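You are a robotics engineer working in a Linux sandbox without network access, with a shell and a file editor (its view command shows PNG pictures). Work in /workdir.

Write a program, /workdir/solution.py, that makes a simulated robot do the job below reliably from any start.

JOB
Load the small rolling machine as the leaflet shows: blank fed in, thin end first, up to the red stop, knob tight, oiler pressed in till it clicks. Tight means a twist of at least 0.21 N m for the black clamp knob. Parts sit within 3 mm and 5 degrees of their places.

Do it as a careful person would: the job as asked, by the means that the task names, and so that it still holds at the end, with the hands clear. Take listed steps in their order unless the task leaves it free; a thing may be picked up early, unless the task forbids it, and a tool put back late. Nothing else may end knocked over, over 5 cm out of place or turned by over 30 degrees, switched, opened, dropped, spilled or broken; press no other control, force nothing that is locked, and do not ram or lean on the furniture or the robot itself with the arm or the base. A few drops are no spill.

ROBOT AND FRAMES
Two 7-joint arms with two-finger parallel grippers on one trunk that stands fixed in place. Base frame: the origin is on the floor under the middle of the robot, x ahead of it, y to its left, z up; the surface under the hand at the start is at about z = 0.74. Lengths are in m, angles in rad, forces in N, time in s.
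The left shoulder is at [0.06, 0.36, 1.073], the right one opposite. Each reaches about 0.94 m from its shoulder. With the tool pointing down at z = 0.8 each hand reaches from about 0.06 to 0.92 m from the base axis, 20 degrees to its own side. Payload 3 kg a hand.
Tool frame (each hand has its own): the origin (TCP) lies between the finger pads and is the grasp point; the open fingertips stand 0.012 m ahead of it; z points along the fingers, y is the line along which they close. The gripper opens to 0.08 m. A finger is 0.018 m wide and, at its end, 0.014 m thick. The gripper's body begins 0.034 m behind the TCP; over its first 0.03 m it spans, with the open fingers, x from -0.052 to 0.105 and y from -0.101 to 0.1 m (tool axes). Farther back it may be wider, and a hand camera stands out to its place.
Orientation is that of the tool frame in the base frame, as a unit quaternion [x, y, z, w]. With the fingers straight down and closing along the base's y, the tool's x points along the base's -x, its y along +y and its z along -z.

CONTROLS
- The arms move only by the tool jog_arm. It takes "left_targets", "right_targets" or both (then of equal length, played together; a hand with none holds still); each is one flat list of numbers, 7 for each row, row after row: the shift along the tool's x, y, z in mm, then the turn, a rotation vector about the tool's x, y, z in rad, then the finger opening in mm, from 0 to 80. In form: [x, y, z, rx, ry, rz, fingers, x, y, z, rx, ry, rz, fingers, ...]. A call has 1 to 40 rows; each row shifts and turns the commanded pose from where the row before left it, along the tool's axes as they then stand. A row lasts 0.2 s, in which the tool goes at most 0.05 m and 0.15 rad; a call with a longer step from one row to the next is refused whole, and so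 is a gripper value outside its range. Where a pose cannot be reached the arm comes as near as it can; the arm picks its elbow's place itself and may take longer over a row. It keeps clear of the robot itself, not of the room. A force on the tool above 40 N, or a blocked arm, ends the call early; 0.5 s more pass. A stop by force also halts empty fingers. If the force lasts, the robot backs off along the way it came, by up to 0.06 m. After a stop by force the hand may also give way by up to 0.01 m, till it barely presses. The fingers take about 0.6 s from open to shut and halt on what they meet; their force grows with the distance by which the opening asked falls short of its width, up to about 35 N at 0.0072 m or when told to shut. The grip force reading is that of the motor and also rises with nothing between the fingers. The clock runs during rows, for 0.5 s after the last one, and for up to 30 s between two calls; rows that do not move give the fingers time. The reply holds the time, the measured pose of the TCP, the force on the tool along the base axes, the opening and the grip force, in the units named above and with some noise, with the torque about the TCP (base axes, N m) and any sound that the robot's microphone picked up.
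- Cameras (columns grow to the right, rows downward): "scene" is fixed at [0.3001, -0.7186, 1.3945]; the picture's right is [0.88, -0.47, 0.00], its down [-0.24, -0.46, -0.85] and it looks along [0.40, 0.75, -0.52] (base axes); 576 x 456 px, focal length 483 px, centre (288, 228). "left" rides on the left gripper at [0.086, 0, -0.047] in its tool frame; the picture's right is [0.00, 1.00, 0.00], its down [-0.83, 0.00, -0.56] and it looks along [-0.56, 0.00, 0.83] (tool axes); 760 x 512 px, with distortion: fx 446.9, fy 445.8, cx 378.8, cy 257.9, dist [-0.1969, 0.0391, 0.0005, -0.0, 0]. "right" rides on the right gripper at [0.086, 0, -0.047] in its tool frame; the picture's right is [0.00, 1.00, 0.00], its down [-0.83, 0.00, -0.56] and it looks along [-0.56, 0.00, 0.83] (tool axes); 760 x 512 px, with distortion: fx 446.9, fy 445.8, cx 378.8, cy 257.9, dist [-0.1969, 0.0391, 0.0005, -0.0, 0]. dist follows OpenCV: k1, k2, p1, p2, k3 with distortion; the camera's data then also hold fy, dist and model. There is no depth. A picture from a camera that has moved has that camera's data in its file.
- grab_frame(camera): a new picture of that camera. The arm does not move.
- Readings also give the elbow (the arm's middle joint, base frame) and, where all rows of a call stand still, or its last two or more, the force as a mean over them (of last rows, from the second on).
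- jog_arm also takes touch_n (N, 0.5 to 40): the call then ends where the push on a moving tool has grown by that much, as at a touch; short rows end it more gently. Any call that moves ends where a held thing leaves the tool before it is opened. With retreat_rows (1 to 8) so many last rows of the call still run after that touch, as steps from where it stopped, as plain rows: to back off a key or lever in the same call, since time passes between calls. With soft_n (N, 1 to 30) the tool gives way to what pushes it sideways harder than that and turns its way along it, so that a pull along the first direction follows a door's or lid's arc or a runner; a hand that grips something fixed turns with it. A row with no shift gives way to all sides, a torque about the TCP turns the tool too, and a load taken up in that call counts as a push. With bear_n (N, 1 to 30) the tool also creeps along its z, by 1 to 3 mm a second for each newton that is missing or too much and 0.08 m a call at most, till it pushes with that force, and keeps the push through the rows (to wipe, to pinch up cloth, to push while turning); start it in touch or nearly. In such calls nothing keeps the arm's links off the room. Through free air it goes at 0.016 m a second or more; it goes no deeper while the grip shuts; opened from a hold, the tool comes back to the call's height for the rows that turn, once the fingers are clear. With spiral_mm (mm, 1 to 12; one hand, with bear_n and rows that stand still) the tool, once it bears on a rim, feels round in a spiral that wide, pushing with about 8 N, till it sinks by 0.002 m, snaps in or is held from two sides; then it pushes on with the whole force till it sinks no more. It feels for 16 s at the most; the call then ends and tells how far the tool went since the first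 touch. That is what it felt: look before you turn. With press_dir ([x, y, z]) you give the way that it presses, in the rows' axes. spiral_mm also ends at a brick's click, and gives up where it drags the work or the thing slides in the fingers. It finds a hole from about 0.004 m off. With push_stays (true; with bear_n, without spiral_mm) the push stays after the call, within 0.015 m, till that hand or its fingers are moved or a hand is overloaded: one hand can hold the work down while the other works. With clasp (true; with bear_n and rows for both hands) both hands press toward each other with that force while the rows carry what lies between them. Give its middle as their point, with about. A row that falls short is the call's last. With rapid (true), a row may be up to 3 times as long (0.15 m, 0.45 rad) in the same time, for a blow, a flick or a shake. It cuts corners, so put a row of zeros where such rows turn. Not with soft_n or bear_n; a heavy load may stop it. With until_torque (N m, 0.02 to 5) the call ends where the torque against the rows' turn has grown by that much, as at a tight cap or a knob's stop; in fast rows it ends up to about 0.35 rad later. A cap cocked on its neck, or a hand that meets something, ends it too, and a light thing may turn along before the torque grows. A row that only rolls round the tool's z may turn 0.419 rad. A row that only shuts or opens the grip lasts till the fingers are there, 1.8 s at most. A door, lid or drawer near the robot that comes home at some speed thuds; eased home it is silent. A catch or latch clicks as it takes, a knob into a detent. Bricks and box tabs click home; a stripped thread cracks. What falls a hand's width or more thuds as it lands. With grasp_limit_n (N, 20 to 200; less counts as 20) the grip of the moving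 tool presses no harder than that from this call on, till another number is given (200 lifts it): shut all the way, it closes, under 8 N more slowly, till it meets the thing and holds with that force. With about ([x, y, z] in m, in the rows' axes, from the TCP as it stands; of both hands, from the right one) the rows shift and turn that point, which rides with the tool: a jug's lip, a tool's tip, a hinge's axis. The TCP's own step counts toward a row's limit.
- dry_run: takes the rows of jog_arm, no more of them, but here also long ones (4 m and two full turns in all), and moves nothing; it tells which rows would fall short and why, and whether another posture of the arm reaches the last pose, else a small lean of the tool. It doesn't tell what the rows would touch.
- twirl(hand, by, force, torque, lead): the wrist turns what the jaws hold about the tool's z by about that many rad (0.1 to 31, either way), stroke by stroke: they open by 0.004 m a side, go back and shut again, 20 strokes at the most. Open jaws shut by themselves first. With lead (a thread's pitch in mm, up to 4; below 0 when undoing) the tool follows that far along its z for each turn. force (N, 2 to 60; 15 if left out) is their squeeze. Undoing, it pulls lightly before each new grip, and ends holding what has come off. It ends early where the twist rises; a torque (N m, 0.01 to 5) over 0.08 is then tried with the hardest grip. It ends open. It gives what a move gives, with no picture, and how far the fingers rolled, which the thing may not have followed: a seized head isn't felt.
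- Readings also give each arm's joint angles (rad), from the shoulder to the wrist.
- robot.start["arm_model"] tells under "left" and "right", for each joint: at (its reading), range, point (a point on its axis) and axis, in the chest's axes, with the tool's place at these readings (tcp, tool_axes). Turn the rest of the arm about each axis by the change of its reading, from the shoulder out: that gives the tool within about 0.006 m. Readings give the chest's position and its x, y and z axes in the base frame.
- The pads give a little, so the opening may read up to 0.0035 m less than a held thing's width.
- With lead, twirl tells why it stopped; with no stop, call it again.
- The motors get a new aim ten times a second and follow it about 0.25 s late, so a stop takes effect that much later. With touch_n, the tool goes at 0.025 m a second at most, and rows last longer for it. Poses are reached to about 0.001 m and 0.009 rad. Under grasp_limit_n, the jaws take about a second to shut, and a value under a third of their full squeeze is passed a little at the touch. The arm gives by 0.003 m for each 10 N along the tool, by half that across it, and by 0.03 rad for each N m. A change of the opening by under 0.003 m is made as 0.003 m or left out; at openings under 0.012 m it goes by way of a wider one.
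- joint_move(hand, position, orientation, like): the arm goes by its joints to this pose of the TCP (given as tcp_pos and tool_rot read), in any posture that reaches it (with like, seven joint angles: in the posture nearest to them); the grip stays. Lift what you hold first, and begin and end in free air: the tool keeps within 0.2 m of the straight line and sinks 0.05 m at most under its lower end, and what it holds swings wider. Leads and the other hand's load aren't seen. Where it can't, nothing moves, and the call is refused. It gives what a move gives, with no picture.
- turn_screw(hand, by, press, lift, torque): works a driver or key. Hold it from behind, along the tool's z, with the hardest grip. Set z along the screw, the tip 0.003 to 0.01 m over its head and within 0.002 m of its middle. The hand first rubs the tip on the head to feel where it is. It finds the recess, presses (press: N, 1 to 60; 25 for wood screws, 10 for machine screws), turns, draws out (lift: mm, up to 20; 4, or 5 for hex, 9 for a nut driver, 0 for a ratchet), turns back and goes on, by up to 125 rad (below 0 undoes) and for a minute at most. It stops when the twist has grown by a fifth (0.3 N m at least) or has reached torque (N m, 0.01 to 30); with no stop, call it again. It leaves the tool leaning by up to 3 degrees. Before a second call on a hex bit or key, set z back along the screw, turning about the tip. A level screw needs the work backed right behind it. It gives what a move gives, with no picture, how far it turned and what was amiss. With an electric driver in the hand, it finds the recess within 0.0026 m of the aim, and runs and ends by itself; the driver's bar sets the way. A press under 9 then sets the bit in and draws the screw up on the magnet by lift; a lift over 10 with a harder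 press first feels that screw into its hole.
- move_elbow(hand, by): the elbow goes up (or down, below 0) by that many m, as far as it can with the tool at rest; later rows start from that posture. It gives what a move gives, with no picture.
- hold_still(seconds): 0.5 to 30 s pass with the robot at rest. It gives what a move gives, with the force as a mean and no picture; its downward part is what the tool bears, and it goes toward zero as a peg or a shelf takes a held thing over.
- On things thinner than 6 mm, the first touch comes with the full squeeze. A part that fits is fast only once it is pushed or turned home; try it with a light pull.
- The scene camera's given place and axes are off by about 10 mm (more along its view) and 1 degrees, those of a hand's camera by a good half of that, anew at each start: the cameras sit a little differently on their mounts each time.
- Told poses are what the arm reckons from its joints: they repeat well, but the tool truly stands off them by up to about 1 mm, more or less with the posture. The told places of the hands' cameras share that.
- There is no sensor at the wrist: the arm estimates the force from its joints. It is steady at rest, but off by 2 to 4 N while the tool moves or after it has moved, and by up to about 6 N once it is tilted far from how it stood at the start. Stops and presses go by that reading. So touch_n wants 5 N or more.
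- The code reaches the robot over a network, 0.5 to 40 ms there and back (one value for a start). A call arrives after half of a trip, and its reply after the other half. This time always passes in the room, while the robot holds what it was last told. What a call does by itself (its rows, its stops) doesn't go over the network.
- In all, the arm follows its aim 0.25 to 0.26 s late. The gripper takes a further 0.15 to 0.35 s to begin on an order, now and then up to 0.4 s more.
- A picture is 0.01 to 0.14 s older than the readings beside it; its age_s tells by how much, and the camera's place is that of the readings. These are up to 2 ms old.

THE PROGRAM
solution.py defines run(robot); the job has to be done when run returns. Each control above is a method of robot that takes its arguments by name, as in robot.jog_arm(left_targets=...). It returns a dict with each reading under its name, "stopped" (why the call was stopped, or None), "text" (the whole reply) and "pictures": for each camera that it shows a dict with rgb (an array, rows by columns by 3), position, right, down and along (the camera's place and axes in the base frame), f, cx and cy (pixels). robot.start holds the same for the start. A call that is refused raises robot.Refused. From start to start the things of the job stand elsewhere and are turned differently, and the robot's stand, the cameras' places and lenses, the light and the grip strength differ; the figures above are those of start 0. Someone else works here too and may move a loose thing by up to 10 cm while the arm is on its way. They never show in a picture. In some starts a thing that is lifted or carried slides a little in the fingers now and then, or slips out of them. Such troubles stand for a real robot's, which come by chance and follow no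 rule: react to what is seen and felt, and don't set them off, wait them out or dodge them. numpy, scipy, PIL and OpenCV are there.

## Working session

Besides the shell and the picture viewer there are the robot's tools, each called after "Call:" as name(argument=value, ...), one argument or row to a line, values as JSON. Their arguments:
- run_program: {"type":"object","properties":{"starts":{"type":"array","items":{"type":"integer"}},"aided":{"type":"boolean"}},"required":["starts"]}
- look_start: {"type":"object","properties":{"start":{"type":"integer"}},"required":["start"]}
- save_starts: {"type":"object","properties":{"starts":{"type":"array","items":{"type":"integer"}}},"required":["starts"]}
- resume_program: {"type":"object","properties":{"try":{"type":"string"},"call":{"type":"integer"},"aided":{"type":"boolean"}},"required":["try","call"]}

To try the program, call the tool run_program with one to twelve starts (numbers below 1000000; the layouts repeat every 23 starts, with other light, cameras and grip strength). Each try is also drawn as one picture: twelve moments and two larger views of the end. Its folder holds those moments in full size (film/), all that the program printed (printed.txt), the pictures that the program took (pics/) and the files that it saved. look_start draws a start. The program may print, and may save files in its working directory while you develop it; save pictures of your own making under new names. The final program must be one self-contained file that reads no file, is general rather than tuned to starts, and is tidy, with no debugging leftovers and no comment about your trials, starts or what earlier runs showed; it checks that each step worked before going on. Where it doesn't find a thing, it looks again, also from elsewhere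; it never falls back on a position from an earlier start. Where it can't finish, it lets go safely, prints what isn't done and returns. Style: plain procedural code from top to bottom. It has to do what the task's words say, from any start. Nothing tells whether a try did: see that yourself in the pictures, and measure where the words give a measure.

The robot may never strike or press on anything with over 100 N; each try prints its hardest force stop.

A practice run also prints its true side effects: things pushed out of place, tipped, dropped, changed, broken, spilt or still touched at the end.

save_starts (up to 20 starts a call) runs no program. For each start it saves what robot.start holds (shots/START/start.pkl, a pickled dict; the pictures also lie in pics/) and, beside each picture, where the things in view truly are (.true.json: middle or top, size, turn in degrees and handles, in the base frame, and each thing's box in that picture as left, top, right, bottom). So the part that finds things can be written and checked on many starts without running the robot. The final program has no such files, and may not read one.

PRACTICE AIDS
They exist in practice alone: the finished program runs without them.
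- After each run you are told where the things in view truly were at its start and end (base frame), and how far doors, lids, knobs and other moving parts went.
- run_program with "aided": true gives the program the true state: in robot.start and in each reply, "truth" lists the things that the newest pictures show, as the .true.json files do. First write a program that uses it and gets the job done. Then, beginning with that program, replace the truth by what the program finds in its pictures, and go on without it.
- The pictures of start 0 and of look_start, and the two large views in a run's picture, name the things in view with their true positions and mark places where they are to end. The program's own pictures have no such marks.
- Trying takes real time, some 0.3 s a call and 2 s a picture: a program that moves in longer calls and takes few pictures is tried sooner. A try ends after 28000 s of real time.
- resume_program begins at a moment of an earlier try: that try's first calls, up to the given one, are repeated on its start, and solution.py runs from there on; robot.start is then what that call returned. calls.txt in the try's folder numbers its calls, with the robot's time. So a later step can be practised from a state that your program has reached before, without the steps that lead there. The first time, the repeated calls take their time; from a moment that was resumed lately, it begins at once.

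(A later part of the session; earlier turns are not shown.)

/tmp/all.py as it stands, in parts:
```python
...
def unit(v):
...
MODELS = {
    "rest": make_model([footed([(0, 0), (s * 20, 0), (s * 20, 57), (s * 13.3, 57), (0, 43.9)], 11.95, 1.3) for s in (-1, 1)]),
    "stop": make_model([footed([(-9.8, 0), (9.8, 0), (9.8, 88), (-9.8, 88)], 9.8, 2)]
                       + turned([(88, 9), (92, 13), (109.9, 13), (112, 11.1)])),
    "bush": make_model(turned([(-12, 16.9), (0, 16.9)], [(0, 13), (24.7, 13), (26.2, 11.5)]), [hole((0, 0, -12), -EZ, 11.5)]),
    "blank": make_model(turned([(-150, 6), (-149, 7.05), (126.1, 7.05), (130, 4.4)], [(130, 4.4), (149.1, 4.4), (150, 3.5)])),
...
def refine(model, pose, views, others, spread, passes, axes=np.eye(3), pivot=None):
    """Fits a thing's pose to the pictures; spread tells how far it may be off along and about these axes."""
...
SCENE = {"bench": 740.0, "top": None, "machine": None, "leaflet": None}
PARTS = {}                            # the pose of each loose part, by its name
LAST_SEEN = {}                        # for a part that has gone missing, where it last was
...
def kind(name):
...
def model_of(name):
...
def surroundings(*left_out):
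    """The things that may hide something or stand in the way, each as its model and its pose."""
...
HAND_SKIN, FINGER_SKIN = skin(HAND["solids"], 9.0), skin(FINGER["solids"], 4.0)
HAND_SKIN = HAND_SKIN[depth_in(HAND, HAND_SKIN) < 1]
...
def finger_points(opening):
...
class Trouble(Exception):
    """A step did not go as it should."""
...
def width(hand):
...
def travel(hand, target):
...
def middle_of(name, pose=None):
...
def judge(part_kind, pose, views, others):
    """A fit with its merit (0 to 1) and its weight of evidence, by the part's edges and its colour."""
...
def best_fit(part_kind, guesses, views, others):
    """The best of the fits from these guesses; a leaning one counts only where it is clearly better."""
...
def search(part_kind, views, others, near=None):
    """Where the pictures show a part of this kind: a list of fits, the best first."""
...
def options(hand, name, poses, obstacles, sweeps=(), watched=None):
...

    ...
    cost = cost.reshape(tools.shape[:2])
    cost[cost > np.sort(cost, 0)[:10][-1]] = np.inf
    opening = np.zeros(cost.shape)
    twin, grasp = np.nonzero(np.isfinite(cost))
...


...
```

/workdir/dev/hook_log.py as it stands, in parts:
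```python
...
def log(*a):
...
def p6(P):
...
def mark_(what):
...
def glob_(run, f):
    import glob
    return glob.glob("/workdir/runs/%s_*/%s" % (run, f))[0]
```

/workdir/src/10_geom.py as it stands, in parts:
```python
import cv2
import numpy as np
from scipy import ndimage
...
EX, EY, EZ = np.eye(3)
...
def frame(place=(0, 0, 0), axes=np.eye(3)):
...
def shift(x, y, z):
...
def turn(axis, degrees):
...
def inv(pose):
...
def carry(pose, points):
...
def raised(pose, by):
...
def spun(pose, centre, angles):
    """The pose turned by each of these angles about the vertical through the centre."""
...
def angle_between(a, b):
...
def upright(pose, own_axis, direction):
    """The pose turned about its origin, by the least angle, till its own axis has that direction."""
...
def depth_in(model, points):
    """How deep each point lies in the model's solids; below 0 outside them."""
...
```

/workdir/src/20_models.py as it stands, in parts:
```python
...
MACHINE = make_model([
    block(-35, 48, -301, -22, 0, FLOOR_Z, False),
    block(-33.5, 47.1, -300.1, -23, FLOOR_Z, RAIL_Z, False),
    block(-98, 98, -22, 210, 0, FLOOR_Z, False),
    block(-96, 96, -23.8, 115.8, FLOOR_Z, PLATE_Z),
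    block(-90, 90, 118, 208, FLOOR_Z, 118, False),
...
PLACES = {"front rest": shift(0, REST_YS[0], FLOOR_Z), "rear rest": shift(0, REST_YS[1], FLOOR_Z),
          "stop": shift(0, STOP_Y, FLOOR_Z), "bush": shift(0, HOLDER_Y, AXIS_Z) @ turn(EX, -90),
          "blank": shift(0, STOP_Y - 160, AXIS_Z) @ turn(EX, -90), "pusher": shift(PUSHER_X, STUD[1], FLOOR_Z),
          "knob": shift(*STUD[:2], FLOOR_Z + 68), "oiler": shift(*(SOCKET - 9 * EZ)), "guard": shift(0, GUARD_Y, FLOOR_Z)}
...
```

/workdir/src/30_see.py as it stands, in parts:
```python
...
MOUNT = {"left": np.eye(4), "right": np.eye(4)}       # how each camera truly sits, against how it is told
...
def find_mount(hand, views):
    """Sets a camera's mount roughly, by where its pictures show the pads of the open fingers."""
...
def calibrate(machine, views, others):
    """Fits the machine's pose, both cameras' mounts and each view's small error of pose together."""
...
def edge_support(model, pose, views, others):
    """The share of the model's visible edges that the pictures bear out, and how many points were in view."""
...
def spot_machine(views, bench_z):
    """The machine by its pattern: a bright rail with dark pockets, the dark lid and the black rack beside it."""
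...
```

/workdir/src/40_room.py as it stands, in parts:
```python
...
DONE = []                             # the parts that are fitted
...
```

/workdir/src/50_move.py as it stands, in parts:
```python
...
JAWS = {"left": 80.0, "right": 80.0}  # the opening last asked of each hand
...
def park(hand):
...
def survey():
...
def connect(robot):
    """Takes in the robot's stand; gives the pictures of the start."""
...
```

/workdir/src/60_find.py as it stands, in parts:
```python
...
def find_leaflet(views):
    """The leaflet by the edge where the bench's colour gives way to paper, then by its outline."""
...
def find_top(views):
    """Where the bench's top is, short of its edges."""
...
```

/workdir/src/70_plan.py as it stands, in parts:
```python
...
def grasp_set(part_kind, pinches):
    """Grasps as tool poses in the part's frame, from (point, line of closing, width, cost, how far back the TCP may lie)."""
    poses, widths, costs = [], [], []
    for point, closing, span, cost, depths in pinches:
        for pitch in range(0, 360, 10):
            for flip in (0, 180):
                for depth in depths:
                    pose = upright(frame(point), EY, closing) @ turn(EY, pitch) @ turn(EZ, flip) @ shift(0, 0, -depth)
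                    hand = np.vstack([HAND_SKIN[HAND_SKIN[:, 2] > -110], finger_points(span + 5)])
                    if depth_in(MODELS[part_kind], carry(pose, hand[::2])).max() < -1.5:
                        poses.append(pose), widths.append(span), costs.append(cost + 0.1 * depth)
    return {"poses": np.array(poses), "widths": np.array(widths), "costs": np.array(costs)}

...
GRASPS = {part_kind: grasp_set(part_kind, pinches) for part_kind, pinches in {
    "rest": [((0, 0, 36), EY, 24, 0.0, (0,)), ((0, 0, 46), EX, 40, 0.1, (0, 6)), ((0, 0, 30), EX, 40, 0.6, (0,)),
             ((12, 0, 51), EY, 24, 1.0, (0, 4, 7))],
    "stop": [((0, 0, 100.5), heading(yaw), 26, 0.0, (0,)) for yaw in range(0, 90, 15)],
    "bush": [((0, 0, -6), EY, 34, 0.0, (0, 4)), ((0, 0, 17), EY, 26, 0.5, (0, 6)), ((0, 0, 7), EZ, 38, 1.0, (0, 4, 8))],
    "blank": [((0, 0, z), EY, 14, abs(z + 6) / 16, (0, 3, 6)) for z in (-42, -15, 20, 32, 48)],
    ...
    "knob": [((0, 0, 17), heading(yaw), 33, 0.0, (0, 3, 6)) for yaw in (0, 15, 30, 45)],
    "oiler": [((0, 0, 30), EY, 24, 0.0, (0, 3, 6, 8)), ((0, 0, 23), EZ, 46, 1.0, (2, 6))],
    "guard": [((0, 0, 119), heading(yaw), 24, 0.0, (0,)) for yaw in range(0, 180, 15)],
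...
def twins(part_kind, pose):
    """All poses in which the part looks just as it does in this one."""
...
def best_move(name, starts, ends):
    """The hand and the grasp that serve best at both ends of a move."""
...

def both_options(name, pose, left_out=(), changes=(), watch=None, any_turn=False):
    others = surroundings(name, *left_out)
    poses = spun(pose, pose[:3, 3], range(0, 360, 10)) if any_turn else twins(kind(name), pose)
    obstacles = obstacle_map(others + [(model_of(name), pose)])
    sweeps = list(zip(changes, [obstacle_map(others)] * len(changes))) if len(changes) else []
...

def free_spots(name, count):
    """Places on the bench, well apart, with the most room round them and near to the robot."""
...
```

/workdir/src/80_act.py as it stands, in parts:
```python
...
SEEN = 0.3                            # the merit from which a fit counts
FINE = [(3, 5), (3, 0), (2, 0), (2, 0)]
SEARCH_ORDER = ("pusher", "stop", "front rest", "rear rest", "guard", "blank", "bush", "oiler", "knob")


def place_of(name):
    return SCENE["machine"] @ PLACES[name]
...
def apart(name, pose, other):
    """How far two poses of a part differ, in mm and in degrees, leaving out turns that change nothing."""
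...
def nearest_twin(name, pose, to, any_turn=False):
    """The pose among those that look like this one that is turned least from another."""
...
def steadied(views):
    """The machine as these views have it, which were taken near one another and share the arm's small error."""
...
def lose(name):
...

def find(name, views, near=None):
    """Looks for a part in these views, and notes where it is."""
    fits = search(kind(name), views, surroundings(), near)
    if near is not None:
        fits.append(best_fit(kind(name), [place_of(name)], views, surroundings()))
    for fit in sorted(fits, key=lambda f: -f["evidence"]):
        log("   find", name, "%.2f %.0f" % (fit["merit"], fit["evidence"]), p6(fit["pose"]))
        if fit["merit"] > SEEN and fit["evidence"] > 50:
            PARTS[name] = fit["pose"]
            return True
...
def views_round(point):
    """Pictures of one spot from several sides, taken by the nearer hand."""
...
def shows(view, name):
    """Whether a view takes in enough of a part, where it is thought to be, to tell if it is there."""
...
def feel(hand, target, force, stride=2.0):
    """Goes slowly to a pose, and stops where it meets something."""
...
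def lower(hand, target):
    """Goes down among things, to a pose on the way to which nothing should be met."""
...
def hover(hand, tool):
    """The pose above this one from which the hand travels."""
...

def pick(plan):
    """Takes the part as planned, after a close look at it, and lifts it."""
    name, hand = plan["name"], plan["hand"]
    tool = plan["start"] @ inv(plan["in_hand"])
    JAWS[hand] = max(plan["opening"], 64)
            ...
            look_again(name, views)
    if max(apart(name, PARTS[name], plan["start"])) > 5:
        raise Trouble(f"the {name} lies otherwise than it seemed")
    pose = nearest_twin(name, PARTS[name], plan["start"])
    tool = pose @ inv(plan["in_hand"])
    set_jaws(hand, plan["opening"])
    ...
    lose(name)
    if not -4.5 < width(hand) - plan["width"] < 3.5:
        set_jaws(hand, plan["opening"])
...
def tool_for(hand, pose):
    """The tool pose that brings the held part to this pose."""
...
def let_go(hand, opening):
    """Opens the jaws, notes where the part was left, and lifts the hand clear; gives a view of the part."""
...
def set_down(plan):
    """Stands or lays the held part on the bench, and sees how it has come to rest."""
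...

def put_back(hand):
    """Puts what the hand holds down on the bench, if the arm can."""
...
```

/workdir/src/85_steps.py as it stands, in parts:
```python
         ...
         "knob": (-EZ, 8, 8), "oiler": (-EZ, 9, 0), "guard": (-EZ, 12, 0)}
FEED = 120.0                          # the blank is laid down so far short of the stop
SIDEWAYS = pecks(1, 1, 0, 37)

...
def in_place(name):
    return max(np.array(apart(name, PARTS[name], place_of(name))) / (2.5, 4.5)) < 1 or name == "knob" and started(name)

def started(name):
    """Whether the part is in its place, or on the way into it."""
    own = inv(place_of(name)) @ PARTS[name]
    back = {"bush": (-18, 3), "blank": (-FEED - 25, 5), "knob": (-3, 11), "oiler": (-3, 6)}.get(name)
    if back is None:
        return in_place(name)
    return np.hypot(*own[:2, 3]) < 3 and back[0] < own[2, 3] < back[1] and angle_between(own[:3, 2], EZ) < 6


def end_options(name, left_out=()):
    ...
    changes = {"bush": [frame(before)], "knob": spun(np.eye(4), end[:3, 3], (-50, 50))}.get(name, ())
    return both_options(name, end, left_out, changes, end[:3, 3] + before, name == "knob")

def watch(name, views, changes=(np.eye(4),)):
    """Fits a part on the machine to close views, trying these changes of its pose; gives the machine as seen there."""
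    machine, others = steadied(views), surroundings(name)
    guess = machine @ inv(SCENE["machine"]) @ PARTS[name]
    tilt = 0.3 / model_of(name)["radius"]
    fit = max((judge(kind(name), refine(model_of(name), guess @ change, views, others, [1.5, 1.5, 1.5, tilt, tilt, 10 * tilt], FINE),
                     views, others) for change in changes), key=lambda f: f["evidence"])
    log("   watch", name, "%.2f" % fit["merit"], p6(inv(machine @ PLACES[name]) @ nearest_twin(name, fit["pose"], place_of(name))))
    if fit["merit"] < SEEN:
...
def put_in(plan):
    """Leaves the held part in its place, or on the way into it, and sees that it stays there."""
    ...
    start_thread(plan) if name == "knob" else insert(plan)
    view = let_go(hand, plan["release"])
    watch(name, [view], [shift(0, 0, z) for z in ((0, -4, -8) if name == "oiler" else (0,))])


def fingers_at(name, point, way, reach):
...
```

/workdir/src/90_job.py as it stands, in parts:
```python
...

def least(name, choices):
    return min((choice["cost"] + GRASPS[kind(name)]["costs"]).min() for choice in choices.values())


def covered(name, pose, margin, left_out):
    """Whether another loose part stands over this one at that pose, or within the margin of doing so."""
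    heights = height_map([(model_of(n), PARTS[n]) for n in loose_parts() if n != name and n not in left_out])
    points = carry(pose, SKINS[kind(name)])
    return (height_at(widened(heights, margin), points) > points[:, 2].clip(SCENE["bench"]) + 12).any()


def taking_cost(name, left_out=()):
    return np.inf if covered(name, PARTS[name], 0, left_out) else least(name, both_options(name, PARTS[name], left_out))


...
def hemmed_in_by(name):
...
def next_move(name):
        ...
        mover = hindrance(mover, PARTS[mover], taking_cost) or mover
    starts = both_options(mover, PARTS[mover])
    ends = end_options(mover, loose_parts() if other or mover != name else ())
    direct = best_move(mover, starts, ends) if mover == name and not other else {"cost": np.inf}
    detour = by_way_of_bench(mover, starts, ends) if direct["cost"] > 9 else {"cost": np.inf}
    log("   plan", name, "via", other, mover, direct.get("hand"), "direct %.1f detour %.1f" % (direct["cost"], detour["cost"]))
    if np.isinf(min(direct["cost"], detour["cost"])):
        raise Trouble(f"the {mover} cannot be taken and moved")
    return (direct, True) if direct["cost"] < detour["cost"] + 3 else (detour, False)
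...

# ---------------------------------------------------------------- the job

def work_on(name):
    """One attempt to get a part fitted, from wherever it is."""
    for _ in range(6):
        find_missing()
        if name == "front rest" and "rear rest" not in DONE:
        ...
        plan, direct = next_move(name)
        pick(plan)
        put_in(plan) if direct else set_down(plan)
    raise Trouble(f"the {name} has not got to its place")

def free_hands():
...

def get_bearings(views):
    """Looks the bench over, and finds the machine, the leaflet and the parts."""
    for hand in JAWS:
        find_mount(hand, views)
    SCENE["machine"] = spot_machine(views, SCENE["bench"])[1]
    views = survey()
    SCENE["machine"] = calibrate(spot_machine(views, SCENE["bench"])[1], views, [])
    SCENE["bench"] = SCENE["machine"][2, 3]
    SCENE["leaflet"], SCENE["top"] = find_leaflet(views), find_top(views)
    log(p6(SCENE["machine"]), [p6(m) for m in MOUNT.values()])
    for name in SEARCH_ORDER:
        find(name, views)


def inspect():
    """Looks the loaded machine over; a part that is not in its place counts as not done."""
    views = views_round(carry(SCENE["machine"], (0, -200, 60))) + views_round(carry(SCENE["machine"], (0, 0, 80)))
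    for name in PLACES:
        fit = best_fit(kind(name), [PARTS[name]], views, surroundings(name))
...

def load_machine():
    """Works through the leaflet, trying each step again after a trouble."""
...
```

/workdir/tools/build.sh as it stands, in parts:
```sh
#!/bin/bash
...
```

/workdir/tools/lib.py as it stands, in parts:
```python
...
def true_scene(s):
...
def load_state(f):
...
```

View /tmp/o.png

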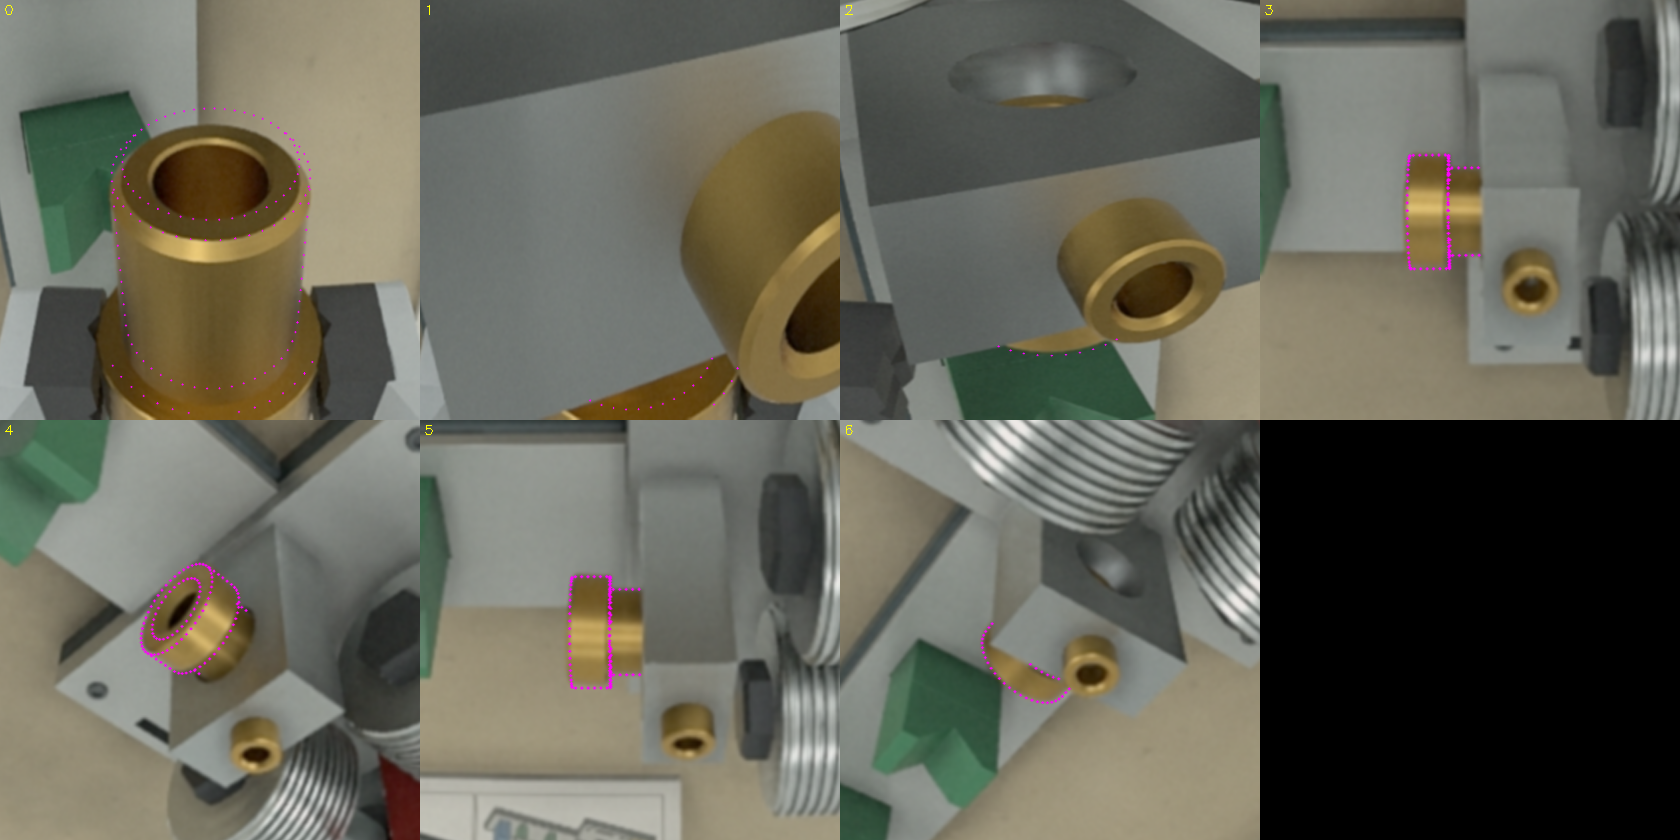

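```bash
cd /workdir && cp -r src /tmp/src_bak4 && python - <<'E'
import re
def sub(f,a,b,n=1):
    s=open(f).read();assert s.count(a)>=1,(f,a);open(f,'w').write(s.replace(a,b) if n==0 else s.replace(a,b,n))
P='src/70_plan.py';A='src/80_act.py';S='src/85_steps.py';J='src/90_job.py'
# grasps with offsets
sub(P,'''    """Grasps as tool poses in the part's frame, from (point, line of closing, width, cost, how far back the TCP may lie)."""
    poses, widths, costs = [], [], []
    for point, closing, span, cost, depths in pinches:
        for pitch in range(0, 360, 10):
            for flip in (0, 180):
                for depth in depths:
                    pose = upright(frame(point), EY, closing) @ turn(EY, pitch) @ turn(EZ, flip) @ shift(0, 0, -depth)
                    hand = np.vstack([HAND_SKIN[HAND_SKIN[:, 2] > -110], finger_points(span + 5)])
                    if depth_in(MODELS[part_kind], carry(pose, hand[::2])).max() < -1.5:
                        poses.append(pose), widths.append(span), costs.append(cost + 0.1 * depth)
''','''    """Grasps as tool poses in the part's frame, from (point, line of closing, width, cost, how far back the TCP may lie)."""
    poses, widths, costs = [], [], []
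    for point, closing, span, cost, depths in pinches:
        hand = np.vstack([HAND_SKIN[HAND_SKIN[:, 2] > -110], finger_points(span + 5)])[::2]
        for pitch, flip, depth in product(range(0, 360, 10), (0, 180), depths):
            pose = upright(frame(point), EY, closing) @ turn(EY, pitch) @ turn(EZ, flip) @ shift(0, 0, -depth)
            if depth_in(MODELS[part_kind], carry(pose, hand)).max() < -1.5:
                poses.append(pose), widths.append(span), costs.append(cost + 0.1 * depth)
''')
sub('src/10_geom.py','import cv2\n','from itertools import product\n\nimport cv2\n')
sub(P,'''((0, 0, 7), EZ, 38, 1.0, (0, 4, 8))],''','''((0, 0, 7), EZ, 38, 1.0, (0, 4, 8)),
             ((9, 0, 7), EZ, 38, 2.0, (0, 3))],''')
sub(P,'''    "oiler": [((0, 0, 30), EY, 24, 0.0, (0, 3, 6, 8)), ((0, 0, 23), EZ, 46, 1.0, (2, 6))],''',
'''    "oiler": [((0, 0, 30), EY, 24, 0.0, (0, 3, 6, 8)), ((0, 0, 23), EY, 24, 1.5, (3, 6)), ((0, 0, 37), EY, 24, 1.0, (3, 6)),
              ((0, 0, 23), EZ, 46, 1.0, (2, 6))],''')
sub(P,'''def both_options(name, pose, left_out=(), changes=(), watch=None, any_turn=False):
    others = surroundings(name, *left_out)
    poses = spun(pose, pose[:3, 3], range(0, 360, 10)) if any_turn else twins(kind(name), pose)
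''','''def both_options(name, pose, left_out=(), changes=(), watch=None, yaws=(0,)):
    """The options of both hands for a part at this pose, gripped as if it were turned by one of these angles."""
    others = surroundings(name, *left_out)
    poses = np.vstack([twins(kind(name), turned_pose) for turned_pose in spun(pose, middle_of(name, pose), yaws)])
''')
sub(P,'''def free_spots(name, count):''','''def least(name, choices):
    return min((choice["cost"] + GRASPS[kind(name)]["costs"]).min() for choice in choices.values())


def start_options(name, left_out=()):
    """The grasps of a part as it lies; where there is none, those that meet it a little askew."""
    choices = both_options(name, PARTS[name], left_out)
    if np.isinf(least(name, choices)) and name not in ("blank", "guard"):
        choices = both_options(name, PARTS[name], left_out, yaws=(-16, -9, 9, 16))
        return {hand: {**choice, "cost": choice["cost"] + 4} for hand, choice in choices.items()}
    return choices


def free_spots(name, count):''')
sub(J,'''def least(name, choices):
    return min((choice["cost"] + GRASPS[kind(name)]["costs"]).min() for choice in choices.values())


''','')
sub(J,'least(name, both_options(name, PARTS[name], left_out))','least(name, start_options(name, left_out))')
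sub(J,'starts = both_options(mover, PARTS[mover])','starts = start_options(mover)')
sub(J,'''    direct = best_move(mover, starts, ends) if mover == name and not other else {"cost": np.inf}
''','''    direct = best_move(mover, starts, ends)
    if other or mover != name or np.isinf(direct["cost"]) or askew(direct):
        direct = {"cost": np.inf}
''')
sub(J,'''        raise Trouble(f"the {mover} cannot be taken and moved")''','''        lose(mover)
        raise Trouble(f"the {mover} cannot be taken and moved")''')
sub(J,'''        pick(plan)
        put_in(plan) if direct else set_down(plan)
''','''        finish = put_in if direct else set_down_roughly if askew(plan) else set_down
        pick(plan)
        finish(plan)
''')
sub(S,'''end[:3, 3] + before, name == "knob")''','''end[:3, 3] + before, range(0, 60, 10) if name == "knob" else (0,))''')
# pick
sub(A,'''def pick(plan):
    """Takes the part as planned, after a close look at it, and lifts it."""
    name, hand = plan["name"], plan["hand"]
''','''def askew(plan):
    return apart(plan["name"], PARTS[plan["name"]], plan["start"])[1] > 4


def pick(plan):
    """Takes the part as planned, after a close look at it, and lifts it."""
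    name, hand = plan["name"], plan["hand"]
    expected, wider = PARTS[name], 9.0 if askew(plan) else 3.5
''')
sub(A,'''    if max(apart(name, PARTS[name], plan["start"])) > 5:
        raise Trouble(f"the {name} lies otherwise than it seemed")
    pose = nearest_twin(name, PARTS[name], plan["start"])
''','''    if max(apart(name, PARTS[name], expected)) > 5:
        raise Trouble(f"the {name} lies otherwise than it seemed")
    pose = nearest_twin(name, PARTS[name], expected) @ inv(expected) @ plan["start"]
''')
sub(A,'''plan["width"] < 3.5:''','''plan["width"] < wider:''')
sub(A,'''def put_back(hand):''','''def set_down_roughly(plan):
    """Sets a part that was taken askew on the bench, to be looked for there."""
    hand, tool = plan["hand"], tool_for(plan["hand"], plan["end"])
    travel(hand, hover(hand, tool))
    lower(hand, raised(tool, 14))
    feel(hand, raised(tool, -4), 6, 1.5)
    let_go(hand, max(plan["release"], width(hand) + 14))
    lose(plan["name"])


def put_back(hand):''')
# find on the way in
sub(A,'''def find(name, views, near=None):
    """Looks for a part in these views, and notes where it is."""
    fits = search(kind(name), views, surroundings(), near)
    if near is not None:
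        fits.append(best_fit(kind(name), [place_of(name)], views, surroundings()))
    for fit in sorted(fits, key=lambda f: -f["evidence"]):
        log("   find", name, "%.2f %.0f" % (fit["merit"], fit["evidence"]), p6(fit["pose"]))
        if fit["merit"] > SEEN and fit["evidence"] > 50:
''','''def fit_near(name, guesses, views):
    """The best fit of a part on the machine, close to one of these poses."""
    model, others = model_of(name), surroundings(name)
    spread = [1.5, 1.5, 1.5, *np.array([0.3, 0.3, 3]) / model["radius"]]
    return max((judge(kind(name), refine(model, guess, views, others, spread, FINE), views, others) for guess in guesses),
               key=lambda fit: fit["evidence"])


def find(name, views, near=None):
    """Looks for a part in these views, and notes where it is; one that was seen before may be on its way into its place."""
    fits = [fit for fit in search(kind(name), views, surroundings(), near) if fit["evidence"] > 50]
    if name in LAST_SEEN:
        ways = product(np.arange(*WAY_IN.get(name, (0, 1)), 3), (0, 20, 40) if name == "knob" else (0,))
        fits.append(fit_near(name, [place_of(name) @ shift(0, 0, z) @ turn(EZ, yaw) for z, yaw in ways], views))
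    for fit in sorted(fits, key=lambda f: -f["evidence"]):
        log("   find", name, "%.2f %.0f" % (fit["merit"], fit["evidence"]), p6(fit["pose"]))
        if fit["merit"] > SEEN:
''')
sub(A,'''"bush", "oiler", "knob")
''','''"bush", "oiler", "knob")
FEED = 120.0                          # the blank is laid down so far short of the stop
WAY_IN = {"bush": (-18, 3), "blank": (-FEED - 25, 5), "knob": (-3, 11), "oiler": (-3, 6)}    # along each one's own axis
''')
sub(S,'''FEED = 120.0                          # the blank is laid down so far short of the stop
''','')
sub(S,'''    own = inv(place_of(name)) @ PARTS[name]
    back = {"bush": (-18, 3), "blank": (-FEED - 25, 5), "knob": (-3, 11), "oiler": (-3, 6)}.get(name)
    if back is None:
        return in_place(name)
    return np.hypot(*own[:2, 3]) < 3 and back[0] < own[2, 3] < back[1] and angle_between(own[:3, 2], EZ) < 6
''','''    if name not in WAY_IN:
        return in_place(name)
    own, (first, last) = inv(place_of(name)) @ PARTS[name], WAY_IN[name]
    return np.hypot(*own[:2, 3]) < 3.5 and first < own[2, 3] < last and angle_between(own[:3, 2], EZ) < 6
''')
sub(S,'/ (2.5, 4.5))','/ (3.2, 5.0))')
sub(S,'''    machine, others = steadied(views), surroundings(name)
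    guess = machine @ inv(SCENE["machine"]) @ PARTS[name]
    tilt = 0.3 / model_of(name)["radius"]
    fit = max((judge(kind(name), refine(model_of(name), guess @ change, views, others, [1.5, 1.5, 1.5, tilt, tilt, 10 * tilt], FINE),
                     views, others) for change in changes), key=lambda f: f["evidence"])
''','''    machine = steadied(views)
    fit = fit_near(name, [machine @ inv(SCENE["machine"]) @ PARTS[name] @ change for change in changes], views)
''')
sub(S,'''    view = let_go(hand, plan["release"])
    watch(name, [view], [shift(0, 0, z) for z in ((0, -4, -8) if name == "oiler" else (0,))])
''','''    view = let_go(hand, plan["release"])
    changes = [shift(0, 0, z) for z in {"oiler": (0, 4, 8), "bush": (0, -3, 3)}.get(name, (0,))]
    watch(name, [view] if shows(view, name) else views_round(middle_of(name)), changes)
''')
E
grep -n "oiler\" else" -r /tmp/src_bak4/85_steps.py; tools/lg 023 "oiler" | head -40
```

```text
115:    watch(name, [view], [shift(0, 0, z) for z in ((0, -4, -8) if name == "oiler" else (0,))])
 325.5 #171 review oiler 0.57 [0.5 0.4]
 327.1 #173 again knob 0.61 [574.38 -245.95 740.62 -0.02 0. 8.49] [0.45 0.06]
 330.0 #176 down None [-0.11 -0.07 0.02 0.25 -0.02 0.11] [0.9 -0.2 -0.9]
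 331.3 #177 grip 32.5 33 38.3 [1. -0.2 -0.9]
 338.1 #180 in hand knob 0.63 0.65 [1.03 0.48 -0.22 0.01 0. -0.09] [1.37 0.51 -0.41 0. 0.24 -0.05]
 338.1 #180 machine [0.96 -0.82 1.13] [-0.01 0.01 -0.04]
 338.1 #180 off [42.69 0.15]
 339.9 #182 in hand knob 0.66 0.67 [0.26 0.02 -0.23 -0.01 0.01 -0.18] [0.36 0.02 -0.24 -0.01 0.29 -0.15]
 339.9 #182 machine [1.07 -0.94 1.03] [-0. 0.03 -0.03]
 339.9 #182 off [1.03 0.17]
 342.4 #184 on stud True [0.17 0.32 -0.3 0.16 0.06 0.] [0.2 0.1 -0.3] 29
 348.5 #185 turned [-0.88 -2.4 -1.19 0.08 0.21 150.12] [-6.5 3.7 1.5] None
 349.6 #186 pull True [-0.88 -2.4 -1.09 0.08 0.21 150.12] [-0.9 2.3 -1.4] None
 350.8 #187 ~ jog_arm stops so far: 1, the hardest at 48 N | stopped in row 3 (right hand): the force on the tool passed its limit at 48 N (the readings are from after th
 350.8 #187 TROUBLE the right hand did not arrive (stopped in row 3 (right hand): the force on the tool passed its limit at 48 N (the readings are from after the stop); t
 350.8 #187 ===== knob call 187
 352.2 #188 ~ jog_arm stops so far: 2, the hardest at 49 N | stopped in row 5 (right hand): the force on the tool passed its limit at 49 N (the readings are from after th
 352.2 #188 TROUBLE the right hand did not arrive (stopped in row 5 (right hand): the force on the tool passed its limit at 49 N (the readings are from after the stop); t
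 352.2 #188 ===== knob call 188
 353.6 #189 ~ jog_arm stops so far: 3, the hardest at 49 N | stopped in row 5 (right hand): the force on the tool passed its limit at 40 N (the readings are from after th
 353.6 #189 TROUBLE the right hand did not arrive (stopped in row 5 (right hand): the force on the tool passed its limit at 40 N (the readings are from after the stop); t
 353.6 #189 ===== knob call 189
 355.1 #190 ~ jog_arm stops so far: 4, the hardest at 49 N | stopped in row 5 (right hand): the force on the tool passed its limit at 40 N (the readings are from after th
 355.1 #190 TROUBLE the knob has slipped out of the fingers
 355.1 #190 ===== knob call 190
 357.8 #191 ~ jog_arm stops so far: 4, the hardest at 49 N ['stops so far']
 360.8 #193 ~ jog_arm stops so far: 4, the hardest at 49 N ['stops so far']
 363.8 #195 ~ jog_arm stops so far: 4, the hardest at 49 N ['stops so far']
 366.8 #197 ~ jog_arm stops so far: 4, the hardest at 49 N ['stops so far']
 366.8 #198 review guard 0.44 [0.4 0.1]
 366.8 #198 review oiler 0.67 [0.4 0.1]
 366.8 #198 find knob 0.62 209 [807.81 -257.37 830.88 0.19 0.65 -25.44]
 366.8 #198 ===== finish knob call 198
 366.8 #198 strokes right 29 0
 377.1 #199 ~ jog_arm stops so far: 4, the hardest at 49 N ['stops so far']
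 377.1 #200 knob 0.62 [-0.05 -0.04 6.3 -0. -0. 34.18]
 380.1 #201 ~ jog_arm stops so far: 4, the hardest at 49 N ['stops so far']
 380.1 #202 knob 0.66 [0.08 -0.13 6.85 -0. -0. 33.93]
 381.5 #203 ~ jog_arm stops so far: 4, the hardest at 49 N ['stops so far']
 387.6 #204 ~ jog_arm stops so far: 4, the hardest at 49 N ['stops so far']
```

```bash
cd /workdir && cat > tools/ed.py <<'E'
def sub(f,a,b,n=1):
    s=open(f).read();assert s.count(a)>=1,(f,a);open(f,'w').write(s.replace(a,b) if n==0 else s.replace(a,b,n))
G='src/10_geom.py';M='src/20_models.py';V='src/30_see.py';R='src/40_room.py';O='src/50_move.py';F='src/60_find.py';P='src/70_plan.py';A='src/80_act.py';S='src/85_steps.py';J='src/90_job.py'
E
python - <<'E'
exec(open('tools/ed.py').read())
sub(S,'''for z in {"oiler": (0, 4, 8), "bush": (0, -3, 3)}.get(name, (0,))]''','''for z in ((0, -4, 4, 8) if name in WAY_IN else (0,))]''')
s=open(J).read()
i=s.index('def get_bearings');j=s.index('def inspect')
s=s[:i]+'''def get_bearings(views):
    """Looks the bench over, and finds the machine, the leaflet and the parts; the views so far tell where to look."""
    free_hands()
    for hand in JAWS:
        find_mount(hand, views)
    SCENE["machine"] = spot_machine(views, SCENE["bench"])[1]
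    views[:] = survey()
    machine = calibrate(spot_machine(views, SCENE["bench"])[1], views, [])
    log(p6(machine), [p6(m) for m in MOUNT.values()], edge_support(MACHINE, machine, views, []))
    if edge_support(MACHINE, machine, views, [])[0] < SEEN:
        raise Trouble("the machine is not to be seen")
    SCENE.update(machine=machine, bench=machine[2, 3])
    SCENE.update(leaflet=find_leaflet(views), top=find_top(views))
    for name in SEARCH_ORDER:
        find(name, views)


'''+s[j:]
i=s.index('def load_machine')
s=s[:i]+'''def attempt(what, step, *arguments):
    """Runs a step, and tells whether it went without trouble."""
    try:
        step(*arguments)
    except Trouble as trouble:
        log("TROUBLE", trouble)
        print(f"{what}: {trouble}")
        return False
    return True


def load_machine():
    """Works through the leaflet, trying each step again after a trouble, and looks the result over."""
    tries = dict.fromkeys(PLACES, 0)
    while len(DONE) < len(PLACES):
        name = next(n for n in PLACES if n not in DONE)
        tries[name] += 1
        if tries[name] > TRIES:
            return
        mark_(name)
        if attempt(name, work_on, name):
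            DONE.append(name)
        if len(DONE) == len(PLACES):
            attempt("last look", inspect)


def withdraw():
    free_hands()
    for hand in JAWS:
        park(hand)


def run(robot):
    views = connect(robot)
    if any(attempt("first look", get_bearings, views) for _ in range(3)):
        load_machine()
    if not any(attempt("withdrawing", withdraw) for _ in range(3)):
        print("The hands could not be drawn clear.")
    left = [name for name in PLACES if name not in DONE]
    print(f"Not done: {', '.join(left)}." if left else "The machine is loaded.")
'''
s=s.replace('''    """One attempt to get a part fitted, from wherever it is."""
''','''    """One attempt to get a part fitted, from wherever it is."""
    free_hands()
''').replace('''# ---------------------------------------------------------------- the job

''','''# ---------------------------------------------------------------- the job

TRIES = 10                            # attempts at one step before it is given up


''')
open(J,'w').write(s)
s=open('dev/hook_log.py').read()
s=s.replace('"/workdir/runs/%s_*/%s"','"/workdir/runs/%s*/%s"')
open('dev/hook_log.py','w').write(s)
E
cat > /tmp/t.py <<'E'
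exec(open('/workdir/tools/lib.py').read())
def sh(n):
    t=time.time()
    try:
        p,d=next_move(n);print(n,d,p['name'],p['hand'],'%.1f'%p['cost'],askew(p),p6(p['end'])[:3],'lean %.0f'%lean(p['start']@inv(p['in_hand'])),p['opening'],'%.0fs'%(time.time()-t));PARTS[p['name']]=p['end'];return d
    except Trouble as e: print(e);return True
load_state('/workdir/runs/025_start12/s047.pkl')
for _ in range(4):
    if sh('rear rest'): break
load_state('/workdir/runs/025_start14/s134.pkl');print(DONE,carry(inv(SCENE['machine']),middle_of('bush')),PARTS['bush'][:3,2])
for _ in range(4):
    if sh('bush'): break
true_scene(10)
for name in list(PLACES)[:7]:
    print(name,hemmed_in_by(name));PARTS[name]=place_of(name);DONE.append(name)
for _ in range(4):
    if sh('oiler'): break
E
python /tmp/t.py
```

```text
rear rest False guard right 11.0 False [ 624.   -308.    739.81] lean 10 48.0 4s
rear rest False rear rest right 17.0 True [ 672.   -428.    739.81] lean 40 64.0 6s
rear rest True rear rest right 3.4 False [784.8  -47.09 755.79] lean 10 64.0 3s
['front rest', 'rear rest', 'stop'] [-55.07 -90.54  15.69] [ 0.43  0.89 -0.16]
the bush cannot be taken and moved
front rest None
rear rest None
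stop None
bush None
blank None
pusher None
knob None
oiler False oiler right 14.4 False [ 592. -163.  752.] lean 20 32.0 31s
oiler True oiler right 6.8 False [785.  143.  840.4] lean 40 48.0 8s
```

```bash
cd /workdir && python - <<'E'
exec(open('tools/ed.py').read())
sub(P,'''def both_options(name, pose, left_out=(), changes=(), watch=None, yaws=(0,)):
    """The options of both hands for a part at this pose, gripped as if it were turned by one of these angles."""
    others = surroundings(name, *left_out)
    poses = np.vstack([twins(kind(name), turned_pose) for turned_pose in spun(pose, middle_of(name, pose), yaws)])
''','''def both_options(name, pose, left_out=(), changes=(), watch=None, as_if=None):
    """The options of both hands for a part at this pose; as_if lists other poses to grip it by."""
    others = surroundings(name, *left_out)
    poses = np.vstack([twins(kind(name), each) for each in ([pose] if as_if is None else as_if)])
''')
sub(P,'''    choices = both_options(name, PARTS[name], left_out)
    if np.isinf(least(name, choices)) and name not in ("blank", "guard"):
        choices = both_options(name, PARTS[name], left_out, yaws=(-16, -9, 9, 16))
''','''    pose, middle = PARTS[name], middle_of(name)
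    choices = both_options(name, pose, left_out)
    if np.isinf(least(name, choices)) and name not in ("blank", "guard"):
        if abs(pose[2, 2]) < 0.35:
            pose = upright(frame(middle, pose[:3, :3]), EZ, unit(pose[:3, 2] * (1, 1, 0))) @ frame(-model_of(name)["middle"])
        choices = both_options(name, PARTS[name], left_out, as_if=spun(pose, middle, (-18, -9, 0, 9, 18)))
''')
sub(P,'''    cost[cost > np.sort(cost, 0)[:10][-1]] = np.inf
''','''    cost[cost > np.sort(cost, 0)[:max(10, len(poses) // 3)][-1]] = np.inf
''')
sub(S,'''    return both_options(name, end, left_out, changes, end[:3, 3] + before, range(0, 60, 10) if name == "knob" else (0,))''',
'''    as_if = spun(end, end[:3, 3], range(0, 60, 10)) if name == "knob" else None
    return both_options(name, end, left_out, changes, end[:3, 3] + before, as_if)''')
E
cat > /tmp/t.py <<'E'
exec(open('/workdir/tools/lib.py').read())
def sh(n):
    t=time.time()
    try:
        p,d=next_move(n);T=p['start']@inv(p['in_hand']);print(n,d,p['name'],p['hand'],'%.1f'%p['cost'],askew(p),p6(p['end'])[:3],'lean %.0f'%lean(T),T[:3,1],carry(inv(SCENE['machine']),T[:3,3]),p['opening'],'%.0fs'%(time.time()-t));PARTS[p['name']]=p['end'];return d
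    except Trouble as e: print(e);return True
load_state('/workdir/runs/025_start14/s134.pkl');print(DONE,carry(inv(SCENE['machine']),middle_of('bush')),PARTS['bush'][:3,2])
for _ in range(4):
    if sh('bush'): break
E
python /tmp/t.py
```

```text
['front rest', 'rear rest', 'stop'] [-55.07 -90.54  15.69] [ 0.43  0.89 -0.16]
bush False bush right 17.5 True [ 605.93 -388.49  756.44] lean 10 [-0.13 -0.99  0.  ] [-60.06 -89.96  26.44] 62.0 65s
bush True bush right 5.4 False [784.73  22.01 809.74] lean 11 [ 0.5   0.87 -0.  ] [-184.96 -434.98   21.47] 58.0 15s
```

```bash
cd /workdir && tools/build.sh dev/hook_log.py
```

```text
2112 solution.py
```

Call:
run_program(
  starts=[4,17,12,14],
)

```text
start 4: the program ran to its end; ended at 467 s after 236 calls; force stops 0; side effects: none; picture: runs/027_start4/film.png
truly, at the start (base frame, m): green vee rest middle [0.615, 0.012, 0.769], turned 96.0 degrees; green vee rest middle [0.682, -0.006, 0.769], turned -17.0 degrees; red depth stop middle [0.622, 0.295, 0.796], turned -88.0 degrees; bronze guide bush middle [0.603, 0.124, 0.756], turned -5.0 degrees; short steel blank middle [0.735, -0.07, 0.766], turned -90.0 degrees; blue pusher block middle [0.608, -0.194, 0.774], turned 151.0 degrees; clear die guard middle [0.826, -0.313, 0.803], turned -70.0 degrees; black clamp knob middle [0.601, -0.108, 0.752], turned -6.0 degrees; brass drip oiler middle [0.673, 0.124, 0.752], turned -47.0 degrees
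truly, at the end (base frame, m): green vee rest middle [0.835, -0.047, 0.785], turned 90.0 degrees; green vee rest middle [0.835, 0.048, 0.785], turned 90.0 degrees; red depth stop middle [0.835, 0.239, 0.812], turned 90.0 degrees; bronze guide bush middle [0.835, 0.137, 0.81], turned -90.0 degrees; short steel blank middle [0.735, -0.07, 0.766], turned -90.0 degrees; blue pusher block middle [0.608, -0.194, 0.774], turned 151.0 degrees; clear die guard middle [0.826, -0.313, 0.803], turned -70.0 degrees; black clamp knob middle [0.601, -0.108, 0.752], turned -6.0 degrees; brass drip oiler middle [0.673, 0.124, 0.752], turned -47.0 degrees
bush: the bush is not where it was left
bush: the bush is not where it was left
bush: the bush is not where it was left
bush: the bush is not where it was left
bush: the bush is not where it was left
bush: the bush is not where it was left
bush: the bush is not where it was left
bush: the bush is not where it was left
bush: the bush is not where it was left
bush: the bush is not where it was left
Not done: bush, blank, pusher, knob, oiler, guard.

start 17: the program ran to its end; ended at 339 s after 157 calls; force stops 0; side effects: none; picture: runs/027_start17/film.png
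truly, at the start (base frame, m): green vee rest middle [0.545, 0.017, 0.769], turned -1.0 degrees; green vee rest middle [0.611, -0.028, 0.769], turned 18.0 degrees; red depth stop middle [0.624, 0.21, 0.796], turned -81.0 degrees; bronze guide bush middle [0.568, 0.248, 0.756], turned -124.0 degrees; short steel blank middle [0.685, -0.17, 0.766], turned -90.0 degrees; blue pusher block middle [0.612, -0.334, 0.774], turned -78.0 degrees; clear die guard middle [0.853, -0.406, 0.803], turned 174.0 degrees; black clamp knob middle [0.604, -0.265, 0.752], turned -87.0 degrees; brass drip oiler middle [0.602, -0.106, 0.752], turned -133.0 degrees
truly, at the end (base frame, m): green vee rest middle [0.785, -0.147, 0.785], turned 90.0 degrees; green vee rest middle [0.785, -0.052, 0.785], turned 90.0 degrees; red depth stop middle [0.67, 0.162, 0.752], turned 4.0 degrees; bronze guide bush middle [0.566, 0.249, 0.756], turned -126.0 degrees; short steel blank middle [0.685, -0.17, 0.766], turned -90.0 degrees; blue pusher block middle [0.612, -0.334, 0.774], turned -78.0 degrees; clear die guard middle [0.853, -0.406, 0.803], turned 174.0 degrees; black clamp knob middle [0.604, -0.265, 0.752], turned -87.0 degrees; brass drip oiler middle [0.602, -0.106, 0.752], turned -133.0 degrees
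stop: the stop has slipped out of the fingers
stop: the stop cannot be taken and moved
stop: the stop cannot be taken and moved
stop: the stop cannot be taken and moved
stop: the stop cannot be taken and moved
stop: the stop cannot be taken and moved
stop: the stop cannot be taken and moved
stop: the stop cannot be taken and moved
stop: the stop cannot be taken and moved
stop: the stop cannot be taken and moved
Not done: stop, bush, blank, pusher, knob, oiler, guard.

start 12: the program ran to its end; ended at 880 s after 454 calls; force stops 0; side effects: none; picture: runs/027_start12/film.png
truly, at the start (base frame, m): green vee rest middle [0.564, 0.23, 0.769], turned 64.0 degrees; green vee rest middle [0.912, -0.121, 0.769], turned -132.0 degrees; red depth stop middle [0.633, 0.34, 0.796], turned -70.0 degrees; bronze guide bush middle [0.594, 0.069, 0.756], turned -21.0 degrees; short steel blank middle [0.685, -0.07, 0.766], turned -90.0 degrees; blue pusher block middle [0.586, -0.068, 0.774], turned 82.0 degrees; clear die guard middle [0.848, -0.295, 0.803], turned -12.0 degrees; black clamp knob middle [0.624, -0.001, 0.752], turned 74.0 degrees; brass drip oiler middle [0.575, 0.147, 0.752], turned -26.0 degrees
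truly, at the end (base frame, m): green vee rest middle [0.785, 0.049, 0.785], turned 90.0 degrees; green vee rest middle [0.785, -0.047, 0.785], turned -90.0 degrees; red depth stop middle [0.785, 0.239, 0.812], turned 0.0 degrees; bronze guide bush middle [0.785, 0.137, 0.81], turned -90.0 degrees; short steel blank middle [0.785, 0.077, 0.81], turned -90.0 degrees; blue pusher block middle [0.796, -0.099, 0.79], turned -90.0 degrees; clear die guard middle [0.786, 0.195, 0.819], turned 90.0 degrees; black clamp knob middle [0.808, -0.108, 0.836], turned 133.0 degrees; brass drip oiler middle [0.785, 0.143, 0.864], turned -130.0 degrees
The machine is loaded.

start 14: the program ran to its end; ended at 692 s after 377 calls; force stops 0; side effects: none; picture: runs/027_start14/film.png
truly, at the start (base frame, m): green vee rest middle [0.545, 0.212, 0.769], turned 5.0 degrees; green vee rest middle [0.6, -0.194, 0.769], turned -106.0 degrees; red depth stop middle [0.642, 0.216, 0.796], turned -84.0 degrees; bronze guide bush middle [0.73, -0.041, 0.755], turned -116.0 degrees; short steel blank middle [0.685, -0.17, 0.766], turned -90.0 degrees; blue pusher block middle [0.56, 0.109, 0.774], turned 50.0 degrees; clear die guard middle [0.824, -0.159, 0.803], turned 78.0 degrees; black clamp knob middle [0.821, -0.37, 0.752], turned 175.0 degrees; brass drip oiler middle [0.56, 0.007, 0.752], turned 65.0 degrees
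truly, at the end (base frame, m): green vee rest middle [0.785, -0.148, 0.785], turned 90.0 degrees; green vee rest middle [0.785, -0.052, 0.785], turned -90.0 degrees; red depth stop middle [0.778, 0.13, 0.81], turned -96.0 degrees; bronze guide bush middle [0.73, -0.041, 0.755], turned -116.0 degrees; short steel blank middle [0.685, -0.17, 0.766], turned -90.0 degrees; blue pusher block middle [0.56, 0.109, 0.774], turned 50.0 degrees; clear die guard middle [0.665, -0.503, 0.803], turned 90.0 degrees; black clamp knob middle [0.821, -0.37, 0.752], turned 175.0 degrees; brass drip oiler middle [0.56, 0.007, 0.752], turned 65.0 degrees
stop: the stop has slipped out of the fingers
stop: the stop is not to be seen
stop: the stop is not to be seen
stop: the stop is not to be seen
stop: the stop is not to be seen
stop: the stop is not to be seen
stop: the stop is not to be seen
stop: the stop is not to be seen
stop: the stop is not to be seen
stop: the stop is not to be seen
Not done: stop, bush, blank, pusher, knob, oiler, guard.
```

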